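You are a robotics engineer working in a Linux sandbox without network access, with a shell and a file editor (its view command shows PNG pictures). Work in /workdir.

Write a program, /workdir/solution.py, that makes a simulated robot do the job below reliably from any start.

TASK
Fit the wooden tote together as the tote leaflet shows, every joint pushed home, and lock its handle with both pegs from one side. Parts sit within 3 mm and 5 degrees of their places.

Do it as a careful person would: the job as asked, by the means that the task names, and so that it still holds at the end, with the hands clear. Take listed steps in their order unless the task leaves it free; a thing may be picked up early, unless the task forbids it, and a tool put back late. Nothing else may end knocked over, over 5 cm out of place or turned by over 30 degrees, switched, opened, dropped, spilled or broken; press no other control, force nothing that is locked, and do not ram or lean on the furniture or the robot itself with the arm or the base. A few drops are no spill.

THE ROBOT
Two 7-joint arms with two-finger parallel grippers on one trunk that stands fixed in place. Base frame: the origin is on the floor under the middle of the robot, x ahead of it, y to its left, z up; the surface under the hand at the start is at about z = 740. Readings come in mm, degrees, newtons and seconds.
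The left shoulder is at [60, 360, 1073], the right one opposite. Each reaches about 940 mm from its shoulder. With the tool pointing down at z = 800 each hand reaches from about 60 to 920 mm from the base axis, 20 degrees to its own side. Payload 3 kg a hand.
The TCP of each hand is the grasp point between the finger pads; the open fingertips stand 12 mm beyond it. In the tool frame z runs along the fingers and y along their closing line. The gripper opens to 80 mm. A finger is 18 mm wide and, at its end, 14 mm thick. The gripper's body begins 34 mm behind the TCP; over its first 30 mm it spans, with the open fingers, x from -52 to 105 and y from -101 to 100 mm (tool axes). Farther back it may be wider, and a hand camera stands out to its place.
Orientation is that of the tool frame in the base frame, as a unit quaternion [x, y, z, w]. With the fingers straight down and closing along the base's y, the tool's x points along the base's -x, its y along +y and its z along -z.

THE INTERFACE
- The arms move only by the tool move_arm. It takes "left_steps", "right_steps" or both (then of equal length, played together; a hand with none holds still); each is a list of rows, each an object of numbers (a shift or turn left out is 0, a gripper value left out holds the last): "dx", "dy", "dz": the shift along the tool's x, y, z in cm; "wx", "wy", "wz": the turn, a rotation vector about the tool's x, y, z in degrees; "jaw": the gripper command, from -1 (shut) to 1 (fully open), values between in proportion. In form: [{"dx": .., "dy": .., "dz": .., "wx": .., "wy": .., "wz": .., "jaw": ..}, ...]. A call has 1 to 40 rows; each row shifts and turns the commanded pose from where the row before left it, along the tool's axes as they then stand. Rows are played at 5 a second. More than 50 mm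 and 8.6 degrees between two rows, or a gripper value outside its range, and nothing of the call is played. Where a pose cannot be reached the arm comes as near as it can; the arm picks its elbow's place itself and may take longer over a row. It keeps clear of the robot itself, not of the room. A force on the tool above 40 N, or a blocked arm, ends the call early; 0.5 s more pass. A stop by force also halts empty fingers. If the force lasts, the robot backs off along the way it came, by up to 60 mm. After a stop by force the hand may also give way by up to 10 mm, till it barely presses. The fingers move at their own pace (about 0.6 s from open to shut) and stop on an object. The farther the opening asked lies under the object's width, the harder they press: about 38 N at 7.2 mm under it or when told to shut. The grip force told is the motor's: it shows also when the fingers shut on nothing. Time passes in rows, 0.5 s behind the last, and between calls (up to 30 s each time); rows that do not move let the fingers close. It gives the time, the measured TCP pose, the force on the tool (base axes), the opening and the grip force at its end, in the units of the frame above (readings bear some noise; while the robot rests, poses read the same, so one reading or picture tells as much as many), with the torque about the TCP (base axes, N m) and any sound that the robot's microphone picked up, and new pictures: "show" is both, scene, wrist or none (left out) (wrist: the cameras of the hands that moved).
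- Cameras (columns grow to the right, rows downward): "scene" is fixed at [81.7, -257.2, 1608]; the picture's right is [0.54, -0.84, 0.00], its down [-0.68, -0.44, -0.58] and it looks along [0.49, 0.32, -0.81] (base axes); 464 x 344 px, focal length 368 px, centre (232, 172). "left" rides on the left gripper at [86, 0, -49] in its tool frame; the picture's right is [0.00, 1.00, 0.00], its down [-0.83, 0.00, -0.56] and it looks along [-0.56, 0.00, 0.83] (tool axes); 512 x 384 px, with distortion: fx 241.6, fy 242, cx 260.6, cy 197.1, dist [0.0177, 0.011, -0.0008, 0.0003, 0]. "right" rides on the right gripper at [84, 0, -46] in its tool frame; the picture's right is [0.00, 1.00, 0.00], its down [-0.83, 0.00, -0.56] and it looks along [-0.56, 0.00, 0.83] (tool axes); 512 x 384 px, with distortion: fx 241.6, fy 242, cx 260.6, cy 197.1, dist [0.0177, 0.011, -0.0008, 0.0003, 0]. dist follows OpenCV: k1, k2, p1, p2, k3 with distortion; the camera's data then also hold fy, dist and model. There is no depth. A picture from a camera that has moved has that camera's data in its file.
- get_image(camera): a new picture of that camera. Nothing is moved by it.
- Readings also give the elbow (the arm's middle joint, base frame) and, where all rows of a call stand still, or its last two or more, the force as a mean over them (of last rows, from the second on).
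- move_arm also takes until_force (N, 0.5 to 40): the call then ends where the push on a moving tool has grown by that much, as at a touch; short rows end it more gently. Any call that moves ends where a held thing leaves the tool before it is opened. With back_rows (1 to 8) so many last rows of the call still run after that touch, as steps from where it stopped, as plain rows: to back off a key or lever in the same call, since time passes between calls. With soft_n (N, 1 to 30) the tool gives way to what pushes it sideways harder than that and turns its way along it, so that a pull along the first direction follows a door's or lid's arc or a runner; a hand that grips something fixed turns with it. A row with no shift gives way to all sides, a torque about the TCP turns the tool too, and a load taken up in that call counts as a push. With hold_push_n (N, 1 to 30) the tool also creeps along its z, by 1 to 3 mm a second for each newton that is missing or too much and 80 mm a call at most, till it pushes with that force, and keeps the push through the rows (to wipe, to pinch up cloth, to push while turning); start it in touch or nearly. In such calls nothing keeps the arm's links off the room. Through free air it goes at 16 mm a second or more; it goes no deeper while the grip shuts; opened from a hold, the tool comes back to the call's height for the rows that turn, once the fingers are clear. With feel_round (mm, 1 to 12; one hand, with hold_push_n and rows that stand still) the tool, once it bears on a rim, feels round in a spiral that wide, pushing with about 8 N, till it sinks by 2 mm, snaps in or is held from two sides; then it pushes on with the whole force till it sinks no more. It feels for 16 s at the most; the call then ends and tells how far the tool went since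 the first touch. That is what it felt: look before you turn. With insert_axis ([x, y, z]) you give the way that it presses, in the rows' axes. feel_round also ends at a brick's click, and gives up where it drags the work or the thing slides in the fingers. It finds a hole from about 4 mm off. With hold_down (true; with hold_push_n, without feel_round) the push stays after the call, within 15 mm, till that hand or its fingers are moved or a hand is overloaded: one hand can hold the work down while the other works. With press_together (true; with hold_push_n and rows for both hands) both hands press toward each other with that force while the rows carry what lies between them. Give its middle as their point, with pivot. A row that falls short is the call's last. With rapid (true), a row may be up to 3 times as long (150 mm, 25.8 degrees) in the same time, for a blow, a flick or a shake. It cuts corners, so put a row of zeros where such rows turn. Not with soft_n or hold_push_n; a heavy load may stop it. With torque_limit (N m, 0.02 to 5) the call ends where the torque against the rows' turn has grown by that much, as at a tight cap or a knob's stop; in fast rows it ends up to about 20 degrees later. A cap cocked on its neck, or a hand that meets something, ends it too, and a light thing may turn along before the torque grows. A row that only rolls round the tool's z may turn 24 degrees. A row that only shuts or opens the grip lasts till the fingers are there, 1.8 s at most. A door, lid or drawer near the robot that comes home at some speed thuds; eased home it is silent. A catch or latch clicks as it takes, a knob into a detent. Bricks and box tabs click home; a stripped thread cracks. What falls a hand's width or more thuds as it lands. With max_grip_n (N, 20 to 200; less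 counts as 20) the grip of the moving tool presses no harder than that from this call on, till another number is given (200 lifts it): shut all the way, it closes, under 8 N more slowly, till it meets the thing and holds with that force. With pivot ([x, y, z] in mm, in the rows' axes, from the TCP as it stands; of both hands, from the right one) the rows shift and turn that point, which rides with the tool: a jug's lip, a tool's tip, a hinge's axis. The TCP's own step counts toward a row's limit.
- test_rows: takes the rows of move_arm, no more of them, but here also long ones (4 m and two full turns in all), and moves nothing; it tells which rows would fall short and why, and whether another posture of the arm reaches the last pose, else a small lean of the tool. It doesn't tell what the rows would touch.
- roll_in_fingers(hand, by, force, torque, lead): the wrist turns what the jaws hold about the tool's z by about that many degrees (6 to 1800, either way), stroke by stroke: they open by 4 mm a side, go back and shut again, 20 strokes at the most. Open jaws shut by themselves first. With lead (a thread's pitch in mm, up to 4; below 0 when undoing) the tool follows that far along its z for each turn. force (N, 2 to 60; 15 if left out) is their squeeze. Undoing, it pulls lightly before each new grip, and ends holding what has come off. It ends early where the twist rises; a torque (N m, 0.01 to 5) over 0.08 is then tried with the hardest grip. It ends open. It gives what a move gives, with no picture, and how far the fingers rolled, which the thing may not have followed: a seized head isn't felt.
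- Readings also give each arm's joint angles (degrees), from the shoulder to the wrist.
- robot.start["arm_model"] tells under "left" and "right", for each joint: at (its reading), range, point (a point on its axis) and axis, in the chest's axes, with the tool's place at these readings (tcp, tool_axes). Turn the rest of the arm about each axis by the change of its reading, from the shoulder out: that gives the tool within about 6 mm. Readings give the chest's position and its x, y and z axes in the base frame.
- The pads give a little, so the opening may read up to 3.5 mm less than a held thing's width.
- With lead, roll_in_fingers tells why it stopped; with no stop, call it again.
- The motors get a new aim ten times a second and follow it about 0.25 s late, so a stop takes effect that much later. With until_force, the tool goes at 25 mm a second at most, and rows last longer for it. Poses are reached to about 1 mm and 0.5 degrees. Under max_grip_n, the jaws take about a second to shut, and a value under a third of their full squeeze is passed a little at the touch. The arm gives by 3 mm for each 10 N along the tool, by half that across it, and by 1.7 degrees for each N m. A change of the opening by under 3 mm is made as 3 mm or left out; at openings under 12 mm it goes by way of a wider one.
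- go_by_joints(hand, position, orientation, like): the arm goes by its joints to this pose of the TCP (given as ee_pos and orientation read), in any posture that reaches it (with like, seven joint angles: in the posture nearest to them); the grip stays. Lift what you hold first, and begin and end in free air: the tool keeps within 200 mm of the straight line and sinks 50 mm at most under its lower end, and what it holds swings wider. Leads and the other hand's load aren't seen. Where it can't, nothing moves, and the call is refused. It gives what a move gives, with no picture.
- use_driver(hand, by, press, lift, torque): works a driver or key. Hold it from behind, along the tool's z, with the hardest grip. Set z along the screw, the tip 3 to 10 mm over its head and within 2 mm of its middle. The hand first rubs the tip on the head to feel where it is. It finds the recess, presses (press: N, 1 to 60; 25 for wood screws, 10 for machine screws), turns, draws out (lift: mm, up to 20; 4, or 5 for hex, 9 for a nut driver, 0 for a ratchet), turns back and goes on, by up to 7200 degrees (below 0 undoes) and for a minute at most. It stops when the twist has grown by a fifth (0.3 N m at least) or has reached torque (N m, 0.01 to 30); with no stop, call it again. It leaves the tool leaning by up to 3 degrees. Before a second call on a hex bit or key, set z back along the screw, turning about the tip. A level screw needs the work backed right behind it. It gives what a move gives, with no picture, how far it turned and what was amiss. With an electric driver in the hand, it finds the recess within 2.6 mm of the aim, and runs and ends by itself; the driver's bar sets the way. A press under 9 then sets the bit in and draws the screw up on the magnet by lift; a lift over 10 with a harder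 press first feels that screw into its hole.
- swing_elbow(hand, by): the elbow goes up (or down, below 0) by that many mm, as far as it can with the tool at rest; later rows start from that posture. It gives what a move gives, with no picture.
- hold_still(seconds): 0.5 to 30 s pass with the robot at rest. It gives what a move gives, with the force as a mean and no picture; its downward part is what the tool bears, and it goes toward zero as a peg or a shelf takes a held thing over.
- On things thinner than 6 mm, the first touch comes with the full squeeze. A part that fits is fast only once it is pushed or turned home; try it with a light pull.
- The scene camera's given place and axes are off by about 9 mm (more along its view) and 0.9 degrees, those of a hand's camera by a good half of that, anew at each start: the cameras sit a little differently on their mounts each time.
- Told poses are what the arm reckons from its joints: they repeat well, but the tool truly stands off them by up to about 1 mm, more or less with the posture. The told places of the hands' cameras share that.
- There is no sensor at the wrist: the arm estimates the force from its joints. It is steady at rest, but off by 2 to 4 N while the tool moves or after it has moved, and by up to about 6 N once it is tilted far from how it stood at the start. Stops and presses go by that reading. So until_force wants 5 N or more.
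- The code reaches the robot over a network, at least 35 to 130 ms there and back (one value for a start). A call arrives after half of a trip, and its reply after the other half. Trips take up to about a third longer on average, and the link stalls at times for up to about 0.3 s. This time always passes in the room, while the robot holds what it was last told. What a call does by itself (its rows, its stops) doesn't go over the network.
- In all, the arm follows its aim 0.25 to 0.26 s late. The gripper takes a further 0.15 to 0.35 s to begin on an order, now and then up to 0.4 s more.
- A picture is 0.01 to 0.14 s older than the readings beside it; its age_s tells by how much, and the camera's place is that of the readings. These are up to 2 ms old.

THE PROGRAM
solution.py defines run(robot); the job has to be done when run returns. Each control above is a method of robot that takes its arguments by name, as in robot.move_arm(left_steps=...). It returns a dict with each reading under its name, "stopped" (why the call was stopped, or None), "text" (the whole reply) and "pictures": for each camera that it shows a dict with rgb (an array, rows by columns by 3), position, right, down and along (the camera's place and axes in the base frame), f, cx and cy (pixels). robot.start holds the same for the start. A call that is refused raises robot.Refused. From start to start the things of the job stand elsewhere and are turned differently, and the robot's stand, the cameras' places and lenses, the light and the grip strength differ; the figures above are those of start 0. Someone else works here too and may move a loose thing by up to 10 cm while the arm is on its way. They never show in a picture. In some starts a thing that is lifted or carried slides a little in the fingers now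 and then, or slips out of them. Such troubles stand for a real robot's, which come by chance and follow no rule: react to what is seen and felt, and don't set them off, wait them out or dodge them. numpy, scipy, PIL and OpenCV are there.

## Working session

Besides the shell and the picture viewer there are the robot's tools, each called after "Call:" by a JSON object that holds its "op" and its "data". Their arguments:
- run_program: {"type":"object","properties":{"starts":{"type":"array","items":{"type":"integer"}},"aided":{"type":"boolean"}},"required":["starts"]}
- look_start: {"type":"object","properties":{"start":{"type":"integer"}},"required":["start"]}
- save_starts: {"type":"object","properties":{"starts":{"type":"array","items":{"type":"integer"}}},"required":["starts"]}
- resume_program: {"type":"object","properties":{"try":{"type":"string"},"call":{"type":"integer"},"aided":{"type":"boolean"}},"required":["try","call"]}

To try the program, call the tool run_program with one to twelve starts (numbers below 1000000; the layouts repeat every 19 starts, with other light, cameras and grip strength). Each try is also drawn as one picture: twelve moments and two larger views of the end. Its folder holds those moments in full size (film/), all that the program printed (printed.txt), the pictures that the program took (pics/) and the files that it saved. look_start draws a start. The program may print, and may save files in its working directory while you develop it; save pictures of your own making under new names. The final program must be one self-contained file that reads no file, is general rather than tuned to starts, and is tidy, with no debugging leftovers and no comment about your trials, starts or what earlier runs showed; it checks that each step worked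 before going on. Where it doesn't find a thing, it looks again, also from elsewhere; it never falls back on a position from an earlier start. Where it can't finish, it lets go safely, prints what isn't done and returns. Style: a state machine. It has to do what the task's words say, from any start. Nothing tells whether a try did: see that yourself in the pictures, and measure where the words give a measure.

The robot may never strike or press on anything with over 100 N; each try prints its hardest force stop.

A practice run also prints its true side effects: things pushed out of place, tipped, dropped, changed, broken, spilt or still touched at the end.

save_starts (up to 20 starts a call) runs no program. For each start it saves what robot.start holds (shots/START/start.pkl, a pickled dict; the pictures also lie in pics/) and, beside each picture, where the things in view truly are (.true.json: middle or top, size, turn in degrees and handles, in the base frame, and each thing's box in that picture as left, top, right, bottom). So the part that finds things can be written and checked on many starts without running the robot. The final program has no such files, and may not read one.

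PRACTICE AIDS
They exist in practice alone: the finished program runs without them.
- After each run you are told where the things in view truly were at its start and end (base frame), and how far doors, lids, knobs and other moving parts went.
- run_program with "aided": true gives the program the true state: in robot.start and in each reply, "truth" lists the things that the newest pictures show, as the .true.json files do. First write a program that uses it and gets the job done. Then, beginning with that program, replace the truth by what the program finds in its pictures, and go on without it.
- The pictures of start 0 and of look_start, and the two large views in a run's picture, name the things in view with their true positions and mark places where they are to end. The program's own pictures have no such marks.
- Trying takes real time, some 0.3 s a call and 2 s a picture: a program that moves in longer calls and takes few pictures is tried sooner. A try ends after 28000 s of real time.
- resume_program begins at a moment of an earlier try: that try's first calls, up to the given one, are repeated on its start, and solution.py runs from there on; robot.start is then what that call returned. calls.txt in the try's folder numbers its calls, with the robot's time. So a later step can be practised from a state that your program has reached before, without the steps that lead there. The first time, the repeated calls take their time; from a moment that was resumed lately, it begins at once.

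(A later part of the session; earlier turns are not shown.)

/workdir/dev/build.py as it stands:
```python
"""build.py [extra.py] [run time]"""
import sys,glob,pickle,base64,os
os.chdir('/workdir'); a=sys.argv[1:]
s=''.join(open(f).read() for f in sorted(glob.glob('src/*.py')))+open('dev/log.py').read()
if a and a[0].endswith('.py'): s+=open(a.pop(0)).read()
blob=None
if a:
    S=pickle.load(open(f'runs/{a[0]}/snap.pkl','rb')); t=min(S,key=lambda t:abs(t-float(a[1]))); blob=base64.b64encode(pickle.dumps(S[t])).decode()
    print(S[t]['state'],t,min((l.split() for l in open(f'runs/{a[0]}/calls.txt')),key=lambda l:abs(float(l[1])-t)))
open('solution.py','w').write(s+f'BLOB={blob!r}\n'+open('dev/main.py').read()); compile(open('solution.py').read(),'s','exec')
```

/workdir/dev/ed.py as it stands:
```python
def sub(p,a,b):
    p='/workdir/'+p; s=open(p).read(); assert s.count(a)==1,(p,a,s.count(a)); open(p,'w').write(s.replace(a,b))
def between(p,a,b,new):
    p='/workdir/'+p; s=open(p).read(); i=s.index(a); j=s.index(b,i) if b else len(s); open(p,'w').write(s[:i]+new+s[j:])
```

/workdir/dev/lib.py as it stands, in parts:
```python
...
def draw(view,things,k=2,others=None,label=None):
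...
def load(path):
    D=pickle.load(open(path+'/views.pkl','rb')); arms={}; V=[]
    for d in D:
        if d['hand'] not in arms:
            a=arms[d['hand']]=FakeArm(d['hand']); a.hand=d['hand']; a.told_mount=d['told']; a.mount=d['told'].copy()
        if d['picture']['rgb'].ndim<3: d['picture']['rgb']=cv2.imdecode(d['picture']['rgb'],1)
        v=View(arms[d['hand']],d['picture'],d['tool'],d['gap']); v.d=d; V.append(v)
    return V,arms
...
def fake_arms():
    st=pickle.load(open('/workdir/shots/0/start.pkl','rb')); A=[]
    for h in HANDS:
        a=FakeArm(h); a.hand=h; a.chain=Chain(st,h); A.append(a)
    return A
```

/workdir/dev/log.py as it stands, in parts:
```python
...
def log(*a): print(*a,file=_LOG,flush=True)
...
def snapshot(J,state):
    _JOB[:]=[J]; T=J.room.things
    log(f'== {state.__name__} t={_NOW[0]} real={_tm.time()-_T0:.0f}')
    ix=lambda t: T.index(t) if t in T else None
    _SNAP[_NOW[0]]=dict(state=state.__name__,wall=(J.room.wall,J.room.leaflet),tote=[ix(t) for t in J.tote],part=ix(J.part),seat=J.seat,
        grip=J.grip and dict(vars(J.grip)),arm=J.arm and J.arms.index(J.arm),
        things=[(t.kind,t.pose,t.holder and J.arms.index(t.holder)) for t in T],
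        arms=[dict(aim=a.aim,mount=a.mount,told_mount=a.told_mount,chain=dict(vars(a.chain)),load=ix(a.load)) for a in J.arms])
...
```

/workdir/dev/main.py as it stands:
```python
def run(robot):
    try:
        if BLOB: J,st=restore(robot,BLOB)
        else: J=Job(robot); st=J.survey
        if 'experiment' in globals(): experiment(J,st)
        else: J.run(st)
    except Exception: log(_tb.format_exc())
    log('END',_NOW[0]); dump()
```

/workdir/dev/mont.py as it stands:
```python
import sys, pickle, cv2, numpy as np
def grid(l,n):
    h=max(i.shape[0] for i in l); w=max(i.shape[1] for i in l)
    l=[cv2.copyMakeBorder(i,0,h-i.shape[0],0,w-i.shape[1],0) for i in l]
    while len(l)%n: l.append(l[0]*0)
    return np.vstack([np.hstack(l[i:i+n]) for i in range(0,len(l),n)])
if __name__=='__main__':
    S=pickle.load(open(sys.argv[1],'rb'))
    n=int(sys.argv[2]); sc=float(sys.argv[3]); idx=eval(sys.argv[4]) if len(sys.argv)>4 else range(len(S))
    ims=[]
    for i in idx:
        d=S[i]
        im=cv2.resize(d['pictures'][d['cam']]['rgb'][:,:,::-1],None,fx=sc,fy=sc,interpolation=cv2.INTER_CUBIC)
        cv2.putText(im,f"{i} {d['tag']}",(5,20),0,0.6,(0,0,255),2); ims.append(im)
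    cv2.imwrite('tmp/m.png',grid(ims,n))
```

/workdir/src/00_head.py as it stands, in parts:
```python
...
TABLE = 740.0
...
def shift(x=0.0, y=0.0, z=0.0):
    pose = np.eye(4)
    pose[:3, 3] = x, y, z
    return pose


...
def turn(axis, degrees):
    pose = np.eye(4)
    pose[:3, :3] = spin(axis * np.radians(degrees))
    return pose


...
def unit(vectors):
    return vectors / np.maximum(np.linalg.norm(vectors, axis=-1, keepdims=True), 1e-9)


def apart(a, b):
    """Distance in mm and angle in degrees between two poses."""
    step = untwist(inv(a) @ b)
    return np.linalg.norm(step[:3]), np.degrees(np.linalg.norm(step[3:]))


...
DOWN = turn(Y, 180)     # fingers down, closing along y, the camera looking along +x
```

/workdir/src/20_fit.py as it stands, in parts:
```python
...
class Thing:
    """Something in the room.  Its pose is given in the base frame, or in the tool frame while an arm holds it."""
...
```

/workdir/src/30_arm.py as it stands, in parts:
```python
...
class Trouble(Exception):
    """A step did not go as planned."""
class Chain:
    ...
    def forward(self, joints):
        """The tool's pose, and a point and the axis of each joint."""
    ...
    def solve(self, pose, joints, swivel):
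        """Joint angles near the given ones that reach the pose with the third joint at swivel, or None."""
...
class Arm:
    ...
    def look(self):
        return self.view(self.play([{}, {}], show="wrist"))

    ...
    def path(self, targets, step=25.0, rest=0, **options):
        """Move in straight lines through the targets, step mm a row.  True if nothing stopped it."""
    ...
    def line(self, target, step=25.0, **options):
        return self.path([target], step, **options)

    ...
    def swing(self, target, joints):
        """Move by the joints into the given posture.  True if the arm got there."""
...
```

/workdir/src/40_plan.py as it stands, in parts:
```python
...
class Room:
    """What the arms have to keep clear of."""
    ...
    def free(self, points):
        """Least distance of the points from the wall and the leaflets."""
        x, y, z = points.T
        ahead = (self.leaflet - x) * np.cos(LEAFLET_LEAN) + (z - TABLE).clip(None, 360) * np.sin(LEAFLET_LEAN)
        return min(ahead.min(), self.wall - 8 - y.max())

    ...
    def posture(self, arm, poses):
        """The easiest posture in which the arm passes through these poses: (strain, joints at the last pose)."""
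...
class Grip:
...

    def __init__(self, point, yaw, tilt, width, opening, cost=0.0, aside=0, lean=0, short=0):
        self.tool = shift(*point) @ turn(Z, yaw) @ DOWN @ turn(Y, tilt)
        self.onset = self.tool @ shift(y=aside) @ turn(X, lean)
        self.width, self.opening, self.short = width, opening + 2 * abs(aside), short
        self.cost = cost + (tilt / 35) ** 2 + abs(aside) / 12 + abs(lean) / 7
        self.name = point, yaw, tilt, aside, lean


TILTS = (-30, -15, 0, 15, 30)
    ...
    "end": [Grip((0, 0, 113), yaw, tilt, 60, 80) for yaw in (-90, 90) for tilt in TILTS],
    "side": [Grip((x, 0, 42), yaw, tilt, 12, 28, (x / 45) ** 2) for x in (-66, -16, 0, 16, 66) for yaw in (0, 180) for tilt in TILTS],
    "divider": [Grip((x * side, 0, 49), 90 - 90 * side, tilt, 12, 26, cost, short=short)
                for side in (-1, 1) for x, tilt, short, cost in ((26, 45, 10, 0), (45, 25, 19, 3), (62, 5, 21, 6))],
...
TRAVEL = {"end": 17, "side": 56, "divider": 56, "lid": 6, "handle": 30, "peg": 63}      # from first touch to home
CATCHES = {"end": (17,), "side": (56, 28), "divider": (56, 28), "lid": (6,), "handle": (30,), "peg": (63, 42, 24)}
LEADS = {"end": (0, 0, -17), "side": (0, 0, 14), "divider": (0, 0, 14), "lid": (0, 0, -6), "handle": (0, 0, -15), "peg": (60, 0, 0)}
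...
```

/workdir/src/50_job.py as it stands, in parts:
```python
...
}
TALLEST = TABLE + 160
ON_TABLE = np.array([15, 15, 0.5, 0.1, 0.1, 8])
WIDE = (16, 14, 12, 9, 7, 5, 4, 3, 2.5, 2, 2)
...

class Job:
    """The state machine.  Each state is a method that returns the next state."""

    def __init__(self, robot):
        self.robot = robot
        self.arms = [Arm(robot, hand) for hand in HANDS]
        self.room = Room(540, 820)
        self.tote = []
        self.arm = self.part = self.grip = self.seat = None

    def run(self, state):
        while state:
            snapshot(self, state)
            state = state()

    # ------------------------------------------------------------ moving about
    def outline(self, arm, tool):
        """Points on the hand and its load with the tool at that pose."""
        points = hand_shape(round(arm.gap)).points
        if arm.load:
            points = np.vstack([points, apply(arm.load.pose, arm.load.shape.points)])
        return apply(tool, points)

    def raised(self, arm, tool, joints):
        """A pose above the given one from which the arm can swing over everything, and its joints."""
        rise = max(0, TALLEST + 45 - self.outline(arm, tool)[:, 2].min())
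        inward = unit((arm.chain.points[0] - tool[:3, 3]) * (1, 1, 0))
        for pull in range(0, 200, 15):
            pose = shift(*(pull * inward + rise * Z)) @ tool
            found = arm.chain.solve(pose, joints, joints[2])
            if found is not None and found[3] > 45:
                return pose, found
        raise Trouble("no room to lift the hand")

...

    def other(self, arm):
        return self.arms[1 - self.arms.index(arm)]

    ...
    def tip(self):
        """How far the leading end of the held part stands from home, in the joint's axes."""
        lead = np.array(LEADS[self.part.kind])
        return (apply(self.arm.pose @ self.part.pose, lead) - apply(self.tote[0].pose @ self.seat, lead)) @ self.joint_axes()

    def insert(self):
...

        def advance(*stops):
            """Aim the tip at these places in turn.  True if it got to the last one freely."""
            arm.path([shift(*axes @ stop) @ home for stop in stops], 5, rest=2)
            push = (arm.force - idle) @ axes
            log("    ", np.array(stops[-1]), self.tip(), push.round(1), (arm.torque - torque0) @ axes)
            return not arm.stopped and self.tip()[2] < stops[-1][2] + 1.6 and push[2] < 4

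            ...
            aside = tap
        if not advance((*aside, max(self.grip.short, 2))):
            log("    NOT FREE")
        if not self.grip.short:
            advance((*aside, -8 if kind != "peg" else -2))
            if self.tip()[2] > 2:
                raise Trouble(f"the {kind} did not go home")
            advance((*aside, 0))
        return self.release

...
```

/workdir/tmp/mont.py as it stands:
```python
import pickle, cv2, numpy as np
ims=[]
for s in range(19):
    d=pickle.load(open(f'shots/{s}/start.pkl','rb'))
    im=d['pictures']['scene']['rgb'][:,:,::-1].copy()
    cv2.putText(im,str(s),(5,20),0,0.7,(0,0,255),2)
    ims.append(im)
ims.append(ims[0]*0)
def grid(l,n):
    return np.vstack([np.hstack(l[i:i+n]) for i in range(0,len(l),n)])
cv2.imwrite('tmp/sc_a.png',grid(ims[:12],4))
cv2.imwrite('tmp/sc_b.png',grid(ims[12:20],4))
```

Call:
{"op": "resume_program", "data": {"try": "runs/016_start4", "call": 109, "aided": true}}

```text
start 4: the program ran to its end; ended at 231 s after 27 calls; force stops 0; side effects: tote side2 is still touched; picture: runs/017_start4/film.png
truly, at the start (base frame, mm): tote floor middle [561.0, 33.0, 749.0], turned -47.0 degrees; tote end middle [586.0, 491.0, 819.0], turned 0.0 degrees; tote side middle [650.0, -221.0, 788.0], turned -91.0 degrees; tote divider middle [586.0, 387.0, 788.0], turned 0.0 degrees; locking peg middle [555.0, -185.0, 760.0], turned 79.0 degrees; tote end middle [586.0, 439.0, 819.0], turned 0.0 degrees; tote side middle [702.0, -222.0, 788.0], turned -91.0 degrees; tote divider middle [585.0, 337.0, 788.0], turned 0.0 degrees; locking peg middle [546.0, -233.0, 760.0], turned 79.0 degrees; tote lid middle [742.0, 276.0, 756.0], turned -13.0 degrees; tote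 handle middle [798.0, -22.0, 755.0], turned -88.0 degrees; wing nut middle [559.0, -430.0, 752.0], turned 110.0 degrees; round spacer middle [632.0, -435.0, 750.0], turned 90.0 degrees; peg rest middle [554.0, -210.0, 750.0], turned -101.0 degrees; wing nut middle [559.0, -505.0, 752.0], turned 110.0 degrees; short board stand middle [676.0, -222.0, 758.0], turned -1.0 degrees
truly, at the end (base frame, mm): tote floor middle [564.0, 34.0, 749.0], turned -46.0 degrees; tote end middle [495.0, 107.0, 817.0], turned -136.0 degrees; tote side middle [650.0, -221.0, 788.0], turned -91.0 degrees; tote divider middle [586.0, 387.0, 788.0], turned 0.0 degrees; locking peg middle [555.0, -185.0, 760.0], turned 79.0 degrees; tote end middle [633.0, -37.0, 817.0], turned -136.0 degrees; tote side middle [602.0, 68.0, 814.0], turned 134.0 degrees; tote divider middle [585.0, 337.0, 788.0], turned 0.0 degrees; locking peg middle [546.0, -233.0, 760.0], turned 79.0 degrees; tote lid middle [742.0, 276.0, 756.0], turned -13.0 degrees; tote handle middle [798.0, -22.0, 755.0], turned -88.0 degrees; peg rest middle [554.0, -210.0, 750.0], turned -101.0 degrees; short board stand middle [676.0, -222.0, 758.0], turned -1.0 degrees; tote leaflet middle [944.0, 130.0, 873.0], turned -90.0 degrees; long board stand middle [586.0, 414.0, 758.0], turned -90.0 degrees
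```

```bash
cd /workdir && cat runs/017_start4/log.txt | cut -c1-150; cd dev; cat > t7.py <<'E'
from lib import *
def pic(run,i,k=2):
    V,A=load('/workdir/runs/'+run); v=V[i]; v.arm.mount=v.d['mount']; T=[Thing(k_,p) for k_,p in v.d['things']]
    return draw(v,T,k,label=f'{run} {i}')
if __name__=='__main__': cv2.imwrite('../tmp/m.png',grid([pic(a.split(':')[0],int(a.split(':')[1]),float(sys.argv[2])) for a in sys.argv[3:]],int(sys.argv[1])))
E
python t7.py 2 2 017_start4:0 017_start4:-1 016_start4:19 016_start4:20
```

```text
    [ 0  0 47] [ 1.14  0.09 45.75] [-0.2 -1.   0. ] [-0.01 -0.09 -0.21] -1.2
    [ 0  0 30] [ 0.77  0.09 30.05] [-0.9  0.3  0.2] [ 0.   -0.13 -0.18] 0.1
    [ 0.   0.  24.3] [ 1.11  0.32 28.15] [-0.8 -1.8  6.9] [-0.1  -0.   -0.19] 7.1
    [ 0.   0.  24.3] [ 0.9   1.49 27.95] [-0.5 -0.4  6.8] [-0.11 -0.07 -0.24] 6.9
    [ 0.   0.  24.3] [ 0.89  1.81 27.85] [-0.7 -0.2  6.3] [-0.18 -0.08 -0.2 ] 6.6
    [ 0.   0.  24.3] [ 0.89  2.23 27.85] [-2.   1.3  6.2] [-0.12 -0.22 -0.21] 6.5
  in hand 0 m 0.92/92 [-0.2  0.1 -0.5  0.1  0.7 -0.1] 11.9
  tote m 0.98/111 [-1.6 -1.5 -0.2  0.1 -0.3  0.6] true-est [ 0.5 -0.4  0.2]
    [ 0  0 21] [-0.66  0.62 28.51] [-1.8 -1.8 11.7] [-0.28 -0.18 -0.18] 13.1
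    [ 0  0 21] [-0.73  0.68 28.51] [-1.3 -0.  11.4] [-0.26 -0.16 -0.27] 12.9
    [ 0  0 21] [-0.64  0.84 28.41] [-1.2 -1.  11.8] [-0.21 -0.04 -0.32] 13.0
    [ 0  0 21] [-0.72  1.19 28.31] [ 0.7 -0.3 11.6] [-0.23 -0.04 -0.41] 12.8
  in hand 1 m 0.93/91 [-0.2 -0.  -0.1  0.1  0.1 -0. ] 11.9
  tote m 0.97/120 [-0.1 -0.5  0.   0.  -0.1 -0.1] true-est [0.1 0.4 0.2]
    [ 0  0 18] [-0.79  0.58 28.26] [-0.6 -1.4 15.1] [-0.27 -0.07 -0.42] 17.5
    [ 0  0 18] [-0.8   0.72 28.26] [-0.5 -1.9 15.4] [-0.23 -0.05 -0.34] 17.6
    [ 0  0 18] [-1.58  0.91 28.37] [ 0.2 -2.2 15.1] [-0.21  0.   -0.22] 17.6
    [ 0  0 18] [-1.69  0.99 28.17] [ 0.2 -0.1 14.7] [-0.19  0.09 -0.25] 17.2
  in hand 2 m 0.94/91 [-0.1  0.  -0.4 -0.  -0.  -0. ] 11.9
  tote m 0.96/120 [ 0.6 -0.3  0.2 -0.1  0.1 -0. ] true-est [ 0.3 -0.3 -0. ]
    [ 0  0 12] [ 0.02  1.26 26.98] [-0.4 -5.7 24.3] [-0.37  0.14 -0.31] 26.6
    [ 0  0 12] [ 0.22  1.15 26.79] [-0.4 -4.  24. ] [-0.31  0.01 -0.4 ] 26.2
    [ 0  0 12] [-0.76  1.32 25.59] [-0.1 -3.6 21.5] [-0.23 -0.08 -0.26] 23.8
    [ 0  0 12] [-0.71  1.48 25.39] [-0.7 -3.9 20.3] [-0.13 -0.01 -0.13] 23.1
  in hand 3 m 0.96/89 [-0.3  0.  -2.5  0.1  0.  -0. ] 11.9
  tote m 0.94/77 [-1.1  0.4 -0.6 -0.2  0.  -0. ] true-est [0.8 0.8 0.6]
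    [0 0 2] [-0.32  1.8  19.4 ] [ 1.1 -3.8 24.2] [-0.13 -0.08 -0.05] 28.9
  in hand 4 m 0.74/82 [-1.6  0.  -0.7  0.  -1.7 -0.1] 11.9
  tote m 0.98/100 [ 0.2 -1.1  0.5  0.2 -0.1  0. ] true-est [ 0.2 -0.1  0.2]
END 230.6
```

View /workdir/tmp/m.png

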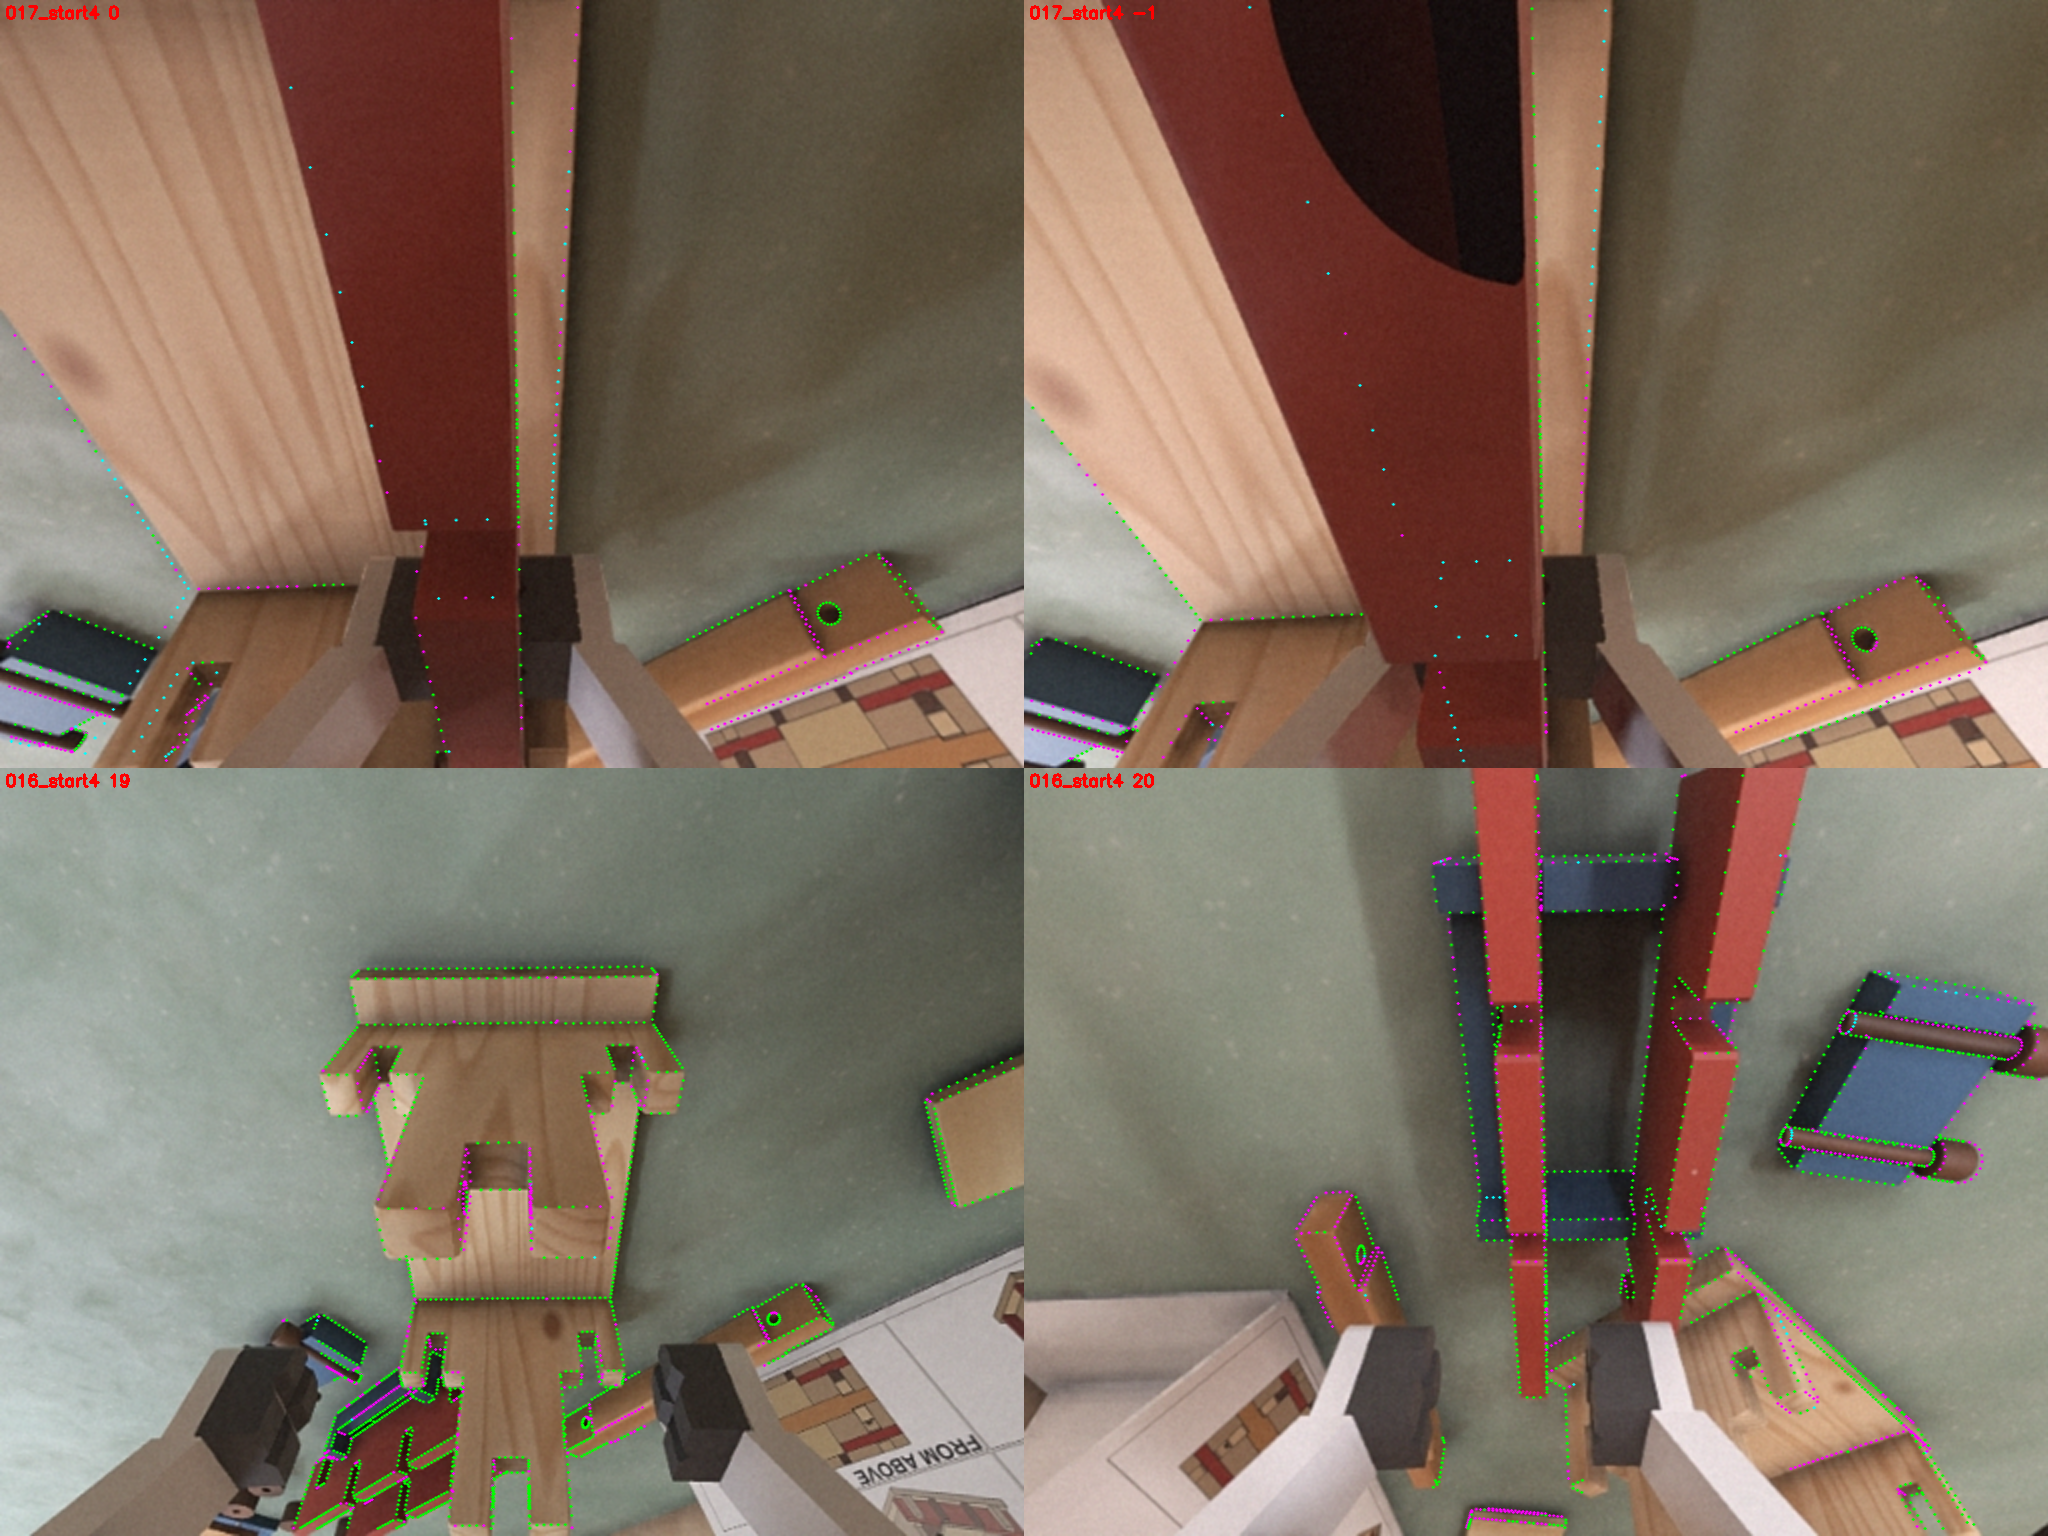

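```bash
cd /workdir && python dev/build.py 016_start1 169.2
```

```text
bring 169.2 ['105', '169.2', 's', 'move_arm']
```

```bash
cd /workdir && tail -3 runs/016_start1/calls.txt
```

```text
104 168.2 s move_arm
105 169.2 s move_arm
106 170.7 s move_arm
```

Call:
{"op": "resume_program", "data": {"try": "runs/016_start1", "call": 105}}

```text
start 1: the program ran to its end; ended at 171 s after 2 calls; force stops 0; side effects: tote side1 is still touched; picture: runs/018_start1/film.png
truly, at the start (base frame, mm): tote floor middle [518.0, 209.0, 749.0], turned 64.0 degrees; tote end middle [528.0, 658.0, 819.0], turned 6.0 degrees; tote side middle [645.0, -41.0, 788.0], turned -88.0 degrees; tote divider middle [538.0, 554.0, 788.0], turned 6.0 degrees; locking peg middle [478.0, 4.0, 760.0], turned 88.0 degrees; tote end middle [533.0, 606.0, 819.0], turned 6.0 degrees; tote side middle [697.0, -39.0, 788.0], turned -88.0 degrees; tote divider middle [543.0, 505.0, 788.0], turned 6.0 degrees; locking peg middle [476.0, -44.0, 760.0], turned 88.0 degrees; tote lid middle [749.0, 299.0, 756.0], turned -45.0 degrees; tote handle middle [800.0, -78.0, 755.0], turned 84.0 degrees; wing nut middle [559.0, -280.0, 752.0], turned 110.0 degrees; round spacer middle [632.0, -285.0, 750.0], turned 90.0 degrees; wing nut middle [559.0, -355.0, 752.0], turned 110.0 degrees; peg rest middle [480.0, -20.0, 750.0], turned -92.0 degrees; round spacer middle [632.0, -355.0, 750.0], turned 90.0 degrees
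truly, at the end (base frame, mm): tote floor middle [518.0, 208.0, 749.0], turned 65.0 degrees; tote end middle [561.0, 299.0, 817.0], turned 154.0 degrees; tote side middle [645.0, -42.0, 974.0], turned -88.0 degrees; tote divider middle [538.0, 554.0, 788.0], turned 6.0 degrees; locking peg middle [478.0, 4.0, 760.0], turned 88.0 degrees; tote end middle [475.0, 118.0, 817.0], turned 155.0 degrees; tote side middle [697.0, -39.0, 788.0], turned -88.0 degrees; tote divider middle [543.0, 505.0, 788.0], turned 6.0 degrees; locking peg middle [476.0, -44.0, 760.0], turned 88.0 degrees; tote lid middle [749.0, 299.0, 756.0], turned -45.0 degrees; tote handle middle [800.0, -78.0, 755.0], turned 84.0 degrees; short board stand middle [671.0, -40.0, 758.0], turned 2.0 degrees; peg rest middle [480.0, -20.0, 750.0], turned -92.0 degrees; wing nut middle [559.0, -280.0, 752.0], turned 110.0 degrees; round spacer middle [772.0, -285.0, 750.0], turned 90.0 degrees; round spacer middle [772.0, -355.0, 750.0], turned 90.0 degrees
```

```bash
cd /workdir && grep REFUSED runs/018*/log.txt; python - <<'E'
import pickle
s=pickle.load(open('/workdir/shots/0/start.pkl','rb')); print(s['arm_model']['right']['range'])
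E
```

```text
    REFUSED it found no way there; nothing moved [ 28.3  24.7   0.1  97.    0.4  58.4 -64.1] [55.12 35.   -0.   80.46 -0.26 64.35 -9.62] [644.5 -43.3 987.4] yaw -87.73 tilt [-0.25  0.24] [471.96 230.5  987.38] yaw -115.13 tilt [-0.15 -0.25]
[[-164.0, 164.0], [-99.0, 99.0], [-164.0, 164.0], [6.0, 174.0], [-164.0, 164.0], [-33.0, 179.0], [-209.0, 119.0]]
```

```bash
cd /workdir && cat > tmp/p.py <<'E'
import sys; sys.path.insert(0,'dev')
from ed import *
between('src/40_plan.py','CATCHES = ','LEADS = ','')
sub('src/40_plan.py','''    def __init__(self, point, yaw, tilt, width, opening, cost=0.0, aside=0, lean=0, short=0):''','''    def __init__(self, point, yaw, tilt, width, opening, cost=0.0, aside=0, lean=0, short=0, best_tilt=0):''')
sub('src/40_plan.py','cost + (tilt / 35) ** 2','cost + ((tilt - best_tilt) / 30) ** 2')
sub('src/40_plan.py','''12, 28, (x / 45) ** 2) for x in (-66, -16, 0, 16, 66) for yaw in (0, 180) for tilt in TILTS],''','''12, 28, (x / 45) ** 2, best_tilt=30)
             for x in (-66, -16, 0, 16, 66) for yaw in (0, 180) for tilt in (-25, -12, 0, 10, 20, 30)],''')
sub('src/40_plan.py','12, 26, cost, short=short)','12, 26, cost, short=short, best_tilt=tilt)')
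between('src/50_job.py','TAPS = ','class Job:','''
ACROSS = [(0, 0), (0, 0.6), (0, -0.6), (0.4, 0), (0, 1.2), (0, -1.2), (1.2, 0), (-1.2, 0), (1.2, 0.6), (-1.2, -0.6),
          (1.2, -0.6), (-1.2, 0.6), (0, 1.8), (0, -1.8)]
ALONG = [(0, 0), (0.8, 0), (-0.8, 0), (0, 0.4), (0, -0.4), (1.6, 0), (-1.6, 0), (0.8, 0.4), (-0.8, -0.4), (2.4, 0), (-2.4, 0)]
AROUND = [(0, 0), *[radius * np.array([np.sin(angle), np.cos(angle)]) for radius, count in ((0.9, 5), (1.8, 9))
                    for angle in np.arange(count) * 4 * np.pi / count]]
LAP = [(56, 6, ACROSS), (28, -6, ALONG)]    # first into the slots, a little to one end; then along them till the notches meet
STAGES = {      # where edges meet on the way in: distance from home, shift along the joint before it, offsets to try
    "end": [(17, 0, ACROSS)], "side": LAP, "divider": LAP, "lid": [(6, 0, AROUND)], "handle": [(30, 0, ACROSS)],
    "peg": [(63, 0, AROUND), (42, 0, AROUND), (24, 0, AROUND)],
}


''')
between('src/50_job.py','        def advance(','        return self.release','''        def advance(*stops, **options):
            """Aim the tip at these places in turn.  True if it got to the last one freely."""
            arm.path([shift(*axes @ stop) @ home for stop in stops], 5, rest=2, **options)
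            lag = self.tip()[2] - stops[-1][2] + (arm.force - idle) @ axes[:, 2] / STIFFNESS
            log("    ", np.array(stops[-1]), self.tip(), ((arm.force - idle) @ axes).round(1), (arm.torque - torque0) @ axes, round(lag, 1))
            return not arm.stopped and lag < 2.3

        aside = np.zeros(2)
        for catch, along, taps in STAGES[kind]:
            stops = [(*aside, catch + 4)] if catch < TRAVEL[kind] else []
            for aside in aside + (along, 0) + np.array(taps):
                if advance(*stops, (*aside, catch + 2), (*aside, catch - 3.7)) and (catch < 10 or advance((*aside, catch - 9))):
                    break
                stops = [(*aside, catch + 3)]
            else:
                arm.line(shift(*axes[:, 2] * (TRAVEL[kind] + 10)) @ home, 8)
                raise Trouble(f"the {kind} did not go in")
        if kind == "peg":
            arm.look()
        if not advance((*aside, max(self.grip.short, 2))):
            log("    NOT FREE")
        if not self.grip.short:
            advance((*aside, -8 if kind != "peg" else -2))
            if self.tip()[2] > 2:
                raise Trouble(f"the {kind} did not go home")
            advance((*aside, 0))
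''')
sub('src/50_job.py','TALLEST = TABLE + 160\n','''PARKED = {"left": shift(260, 400, 1340) @ DOWN, "right": shift(360, -420, 1150) @ DOWN}
STIFFNESS = 2.1     # of the arm, N/mm
TALLEST = TABLE + 160
''')
between('src/50_job.py','    def raised(','    def other(','''    def raised(self, arm, tool, joints, least):
        """A pose above the given one from which the arm can swing over everything, drawn in by least or more, and its joints."""
        rise = max(0, TALLEST + 45 - self.outline(arm, tool)[:, 2].min())
        inward = unit((arm.chain.points[0] - tool[:3, 3]) * (1, 1, 0))
        for pull in range(least, 200, 15):
            pose = shift(*(pull * inward + rise * Z)) @ tool
            found = arm.chain.solve(pose, joints, joints[2])
            if found is not None and found[3] > 45:
                return pose, found
        raise Trouble("no room to lift the hand")

    def swing_room(self, arm, first, last):
        """Least distance of the hand and its load from the wall and the leaflets on a way by the joints."""
        return min(self.room.free(self.outline(arm, arm.chain.forward(joints)[0])) for joints in np.linspace(first, last, 12))

    def travel(self, arm, target, joints):
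        """Lift the hand, swing it over to above the target and lower it there."""
        here = arm.aim
        for pull in (0, 60, 120):
            (start, first), (over, last) = self.raised(arm, here, arm.joints, pull), self.raised(arm, target, joints, pull)
            if self.swing_room(arm, first, last) < 12 and pull < 120:
                continue
            if apart(start, arm.aim)[0] > 10 and not arm.path([shift(z=start[2, 3] - arm.aim[2, 3]) @ arm.aim, start][-1 - bool(pull):], 30):
                raise Trouble("the hand was stopped as it rose")
            if arm.swing(over, last):
                break
        else:
            raise Trouble("the arm did not get over")
        if not arm.path([shift(z=over[2, 3] - target[2, 3]) @ target, target][-1 - bool(pull):], 30):
            raise Trouble("the hand was stopped as it came down")

    def go(self, arm, target):
        _, joints = self.room.posture(arm, [target])
        if joints is None:
            raise Trouble("out of reach")
        self.travel(arm, target, joints)

    def park(self, arm):
        if apart(arm.aim, PARKED[arm.hand])[0] > 20:
            self.go(arm, PARKED[arm.hand])

''')
sub('src/50_job.py','''        while state:
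            snapshot(self, state)
            state = state()
''','''        troubles = 0
        while state:
            snapshot(self, state)
            try:
                state = state()
            except Trouble as trouble:
                log("Trouble:", trouble)
                troubles += 1
                state = self.align if "not go in" in str(trouble) and troubles < 4 else None
''')
E
python tmp/p.py; python dev/build.py; cd dev; cat > t8.py <<'E'
from lib import *
A=fake_arms(); r=Room(550,820)
for a in A:
    s,j=r.posture(a,[PARKED[a.hand]]); print(s,j); print(a.chain.forward(j)[1].round())
E
python t8.py; cat t5.py
```

```text
2.812226235701592e-09 [-11.32 -54.17   0.   121.87   0.   112.31 -11.31]
[[  60.  360. 1073.]
 [  60.  360. 1073.]
 [-191.  310. 1258.]
 [-144.  319. 1325.]
 [ 174.  383. 1547.]
 [ 174.  383. 1547.]
 [ 260.  400. 1440.]]
1.1187900160550538e-09 [-11.32 -46.95  -0.   147.92  -0.    79.02 -11.32]
[[  60. -360. 1073.]
 [  60. -360. 1073.]
 [-167. -315. 1289.]
 [-111. -326. 1349.]
 [ 274. -403. 1357.]
 [ 274. -403. 1357.]
 [ 360. -420. 1250.]]
from lib import *
A=fake_arms()
for s in range(19):
    r=true_scene(s)
    t0=time.time(); floor=r.things[0]; line=f'{s:2d}'
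    for k in ORDER:
        parts=[t for t in r.things if t.kind==k]; seats=[floor.pose@x for x in SEATS[k]]
        groups=[seats[:2],seats[2:]] if k=='peg' else [seats]
        opts=[]
        for g in groups:
            for perm in itertools.permutations(g):
                ms=[plan_move(r,A,p,x) for p,x in zip(parts,perm)]; opts.append((sum(m[0] if m else 100 for m in ms),ms,perm))
        _,ms,perm=min(opts,key=lambda o:o[0])
        for p,m,x in zip(parts,ms,perm):
            if not m: line+=f' | {k} NONE'; p.pose=x; continue
            c,arm,grip,seat=m; n=grip.name; p.pose=seat
            line+=f' | {k[0]}{arm.hand[0].upper()} {c:.1f} {n[0][0]:.0f},{n[2]}'+(f',{n[3]},{n[4]}' if k=='handle' else '')
    print(line,f'{time.time()-t0:.0f}s')
```

```bash
cd /workdir/dev && timeout 550 python t5.py
```

```text
 0 | eL 0.5 0,-15 | eL 0.0 0,0 | sR 2.5 0,0 | sR 2.5 0,0 | dL 4.3 26,45 | dL 4.3 26,45 | lL 0.0 0,0 | hR 1.9 0,0,18,0 | pL 3.1 -13,0 | pL 3.1 -13,0 3s
 1 | eL 0.5 0,-15 | eL 0.0 0,0 | sR 2.5 0,0 | sL 2.5 0,0 | dL 4.2 26,45 | dL 4.2 26,45 | lL 0.0 0,0 | hR 7.2 -70,0,14,10 | peg NONE | pR 3.7 -13,0 3s
 2 | eL 0.9 0,-15 | eL 0.0 0,0 | sR 2.5 0,0 | sR 2.5 0,0 | dL 4.3 26,45 | dL 4.3 26,45 | lL 0.0 0,0 | hL 1.5 0,0,0,0 | pL 3.5 -13,0 | pL 3.1 -13,0 3s
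 3 | eL 0.7 0,-15 | eL 0.0 0,0 | sL 2.8 -16,0 | sR 2.5 0,0 | divider NONE | divider NONE | lL 0.0 0,0 | hR 3.7 0,0,14,10 | pL 3.4 -13,0 | pL 3.4 -13,0 4s
 4 | eL 0.4 0,-15 | eL 0.0 0,0 | sR 2.5 0,0 | sR 2.5 0,0 | dL 4.4 26,45 | dL 4.4 26,45 | lL 0.0 0,0 | hL 8.1 -70,0,-14,-10 | pL 3.2 -13,0 | pL 3.2 -13,0 3s
 5 | eL 2.2 0,-30 | eL 0.0 0,0 | sL 2.4 0,0 | sR 2.5 0,0 | dL 4.3 26,45 | dL 4.3 26,45 | lL 0.0 0,0 | hR 6.0 -35,0,14,10 | pL 2.8 -13,0 | pL 2.8 -13,0 3s
 6 | eL 0.0 0,0 | eL 0.0 0,0 | sR 2.5 0,0 | sR 2.5 0,0 | dL 4.4 26,45 | dL 4.4 26,45 | lL 0.0 0,0 | hR 3.8 0,0,6,10 | pL 2.9 -13,0 | pL 2.9 -13,0 3s
 7 | eL 0.4 0,-15 | eL 0.0 0,0 | sR 2.4 0,0 | sR 2.4 0,0 | dL 4.3 26,45 | dL 4.4 26,45 | lL 0.0 0,0 | hR 3.3 0,0,6,10 | pR 3.4 -13,0 | pL 3.4 -13,0 3s
 8 | eL 0.9 0,-15 | eL 0.0 0,0 | sR 2.5 0,0 | sR 2.5 0,0 | dL 4.2 26,45 | dL 6.7 -26,45 | lL 0.0 0,0 | hR 3.6 0,20,-6,-10 | pR 3.5 -13,0 | pL 3.5 -13,0 5s
 9 | eL 0.0 0,0 | eL 0.3 0,-15 | sR 2.5 0,0 | sR 2.5 0,0 | dL 5.3 26,45 | dL 5.7 26,45 | lL 0.0 0,0 | hR 2.6 0,0,6,10 | pR 3.1 -13,0 | pL 3.1 -13,0 3s
10 | eL 0.3 0,15 | eL 0.0 0,0 | sR 2.5 0,0 | sR 2.5 0,0 | dL 4.3 26,45 | dL 7.0 -26,45 | lL 0.0 0,0 | hL 0.0 0,0,0,0 | pL 2.7 -13,0 | pL 2.7 -13,0 2s
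11 | eL 2.2 0,15 | eL 0.0 0,0 | sR 2.5 0,0 | sR 2.5 0,0 | dL 6.3 26,45 | dL 7.8 26,45 | lL 0.7 0,0 | hR 0.0 0,0,0,0 | pL 2.9 -13,0 | pL 2.9 -13,0 3s
12 | eL 0.0 0,0 | eL 0.3 0,0 | sR 2.6 0,0 | sR 2.6 0,0 | dL 4.3 26,45 | dL 4.3 26,45 | lL 0.0 0,0 | hL 4.9 70,0,-18,0 | pR 2.9 -13,0 | pR 2.9 -13,0 3s
13 | eL 0.8 0,-15 | eL 0.0 0,0 | sR 2.4 0,0 | sR 2.4 0,0 | dL 7.3 -26,45 | divider NONE | lL 0.0 0,0 | hR 3.7 0,0,14,10 | pL 2.9 -13,0 | pL 2.9 -13,0 3s
14 | eL 0.0 0,0 | eL 0.0 0,0 | sR 2.5 0,0 | sR 2.5 0,0 | dL 4.5 26,45 | dL 4.6 26,45 | lL 0.0 0,0 | handle NONE | peg NONE | pL 3.1 -13,0 3s
15 | eL 0.0 0,0 | eL 0.0 0,0 | sL 10.4 -16,10 | sR 3.1 16,0 | dL 8.6 -26,45 | dL 8.0 -26,45 | lid NONE | hL 0.0 0,0,0,0 | pL 3.1 -13,0 | pL 3.1 -13,0 6s
16 | eL 0.0 0,0 | eL 0.3 0,15 | sL 3.3 -16,0 | sR 2.5 0,0 | dL 6.4 26,45 | divider NONE | lL 0.0 0,0 | hL 2.3 0,20,18,0 | pL 3.1 -13,0 | pL 3.0 -13,0 5s
17 | eL 0.0 0,0 | eL 0.0 0,0 | sR 2.5 0,0 | sR 2.5 0,0 | dL 4.3 26,45 | dL 6.6 -26,45 | lL 0.0 0,0 | hR 4.4 -70,0,10,0 | peg NONE | pR 3.2 -13,0 3s
18 | eL 0.0 0,0 | eL 0.0 0,0 | sL 2.5 0,0 | sR 2.5 0,0 | dL 4.3 26,45 | dL 4.3 26,45 | lL 0.0 0,0 | hR 3.3 35,0,6,10 | pL 3.1 -13,0 | pL 3.1 -13,0 3s
```

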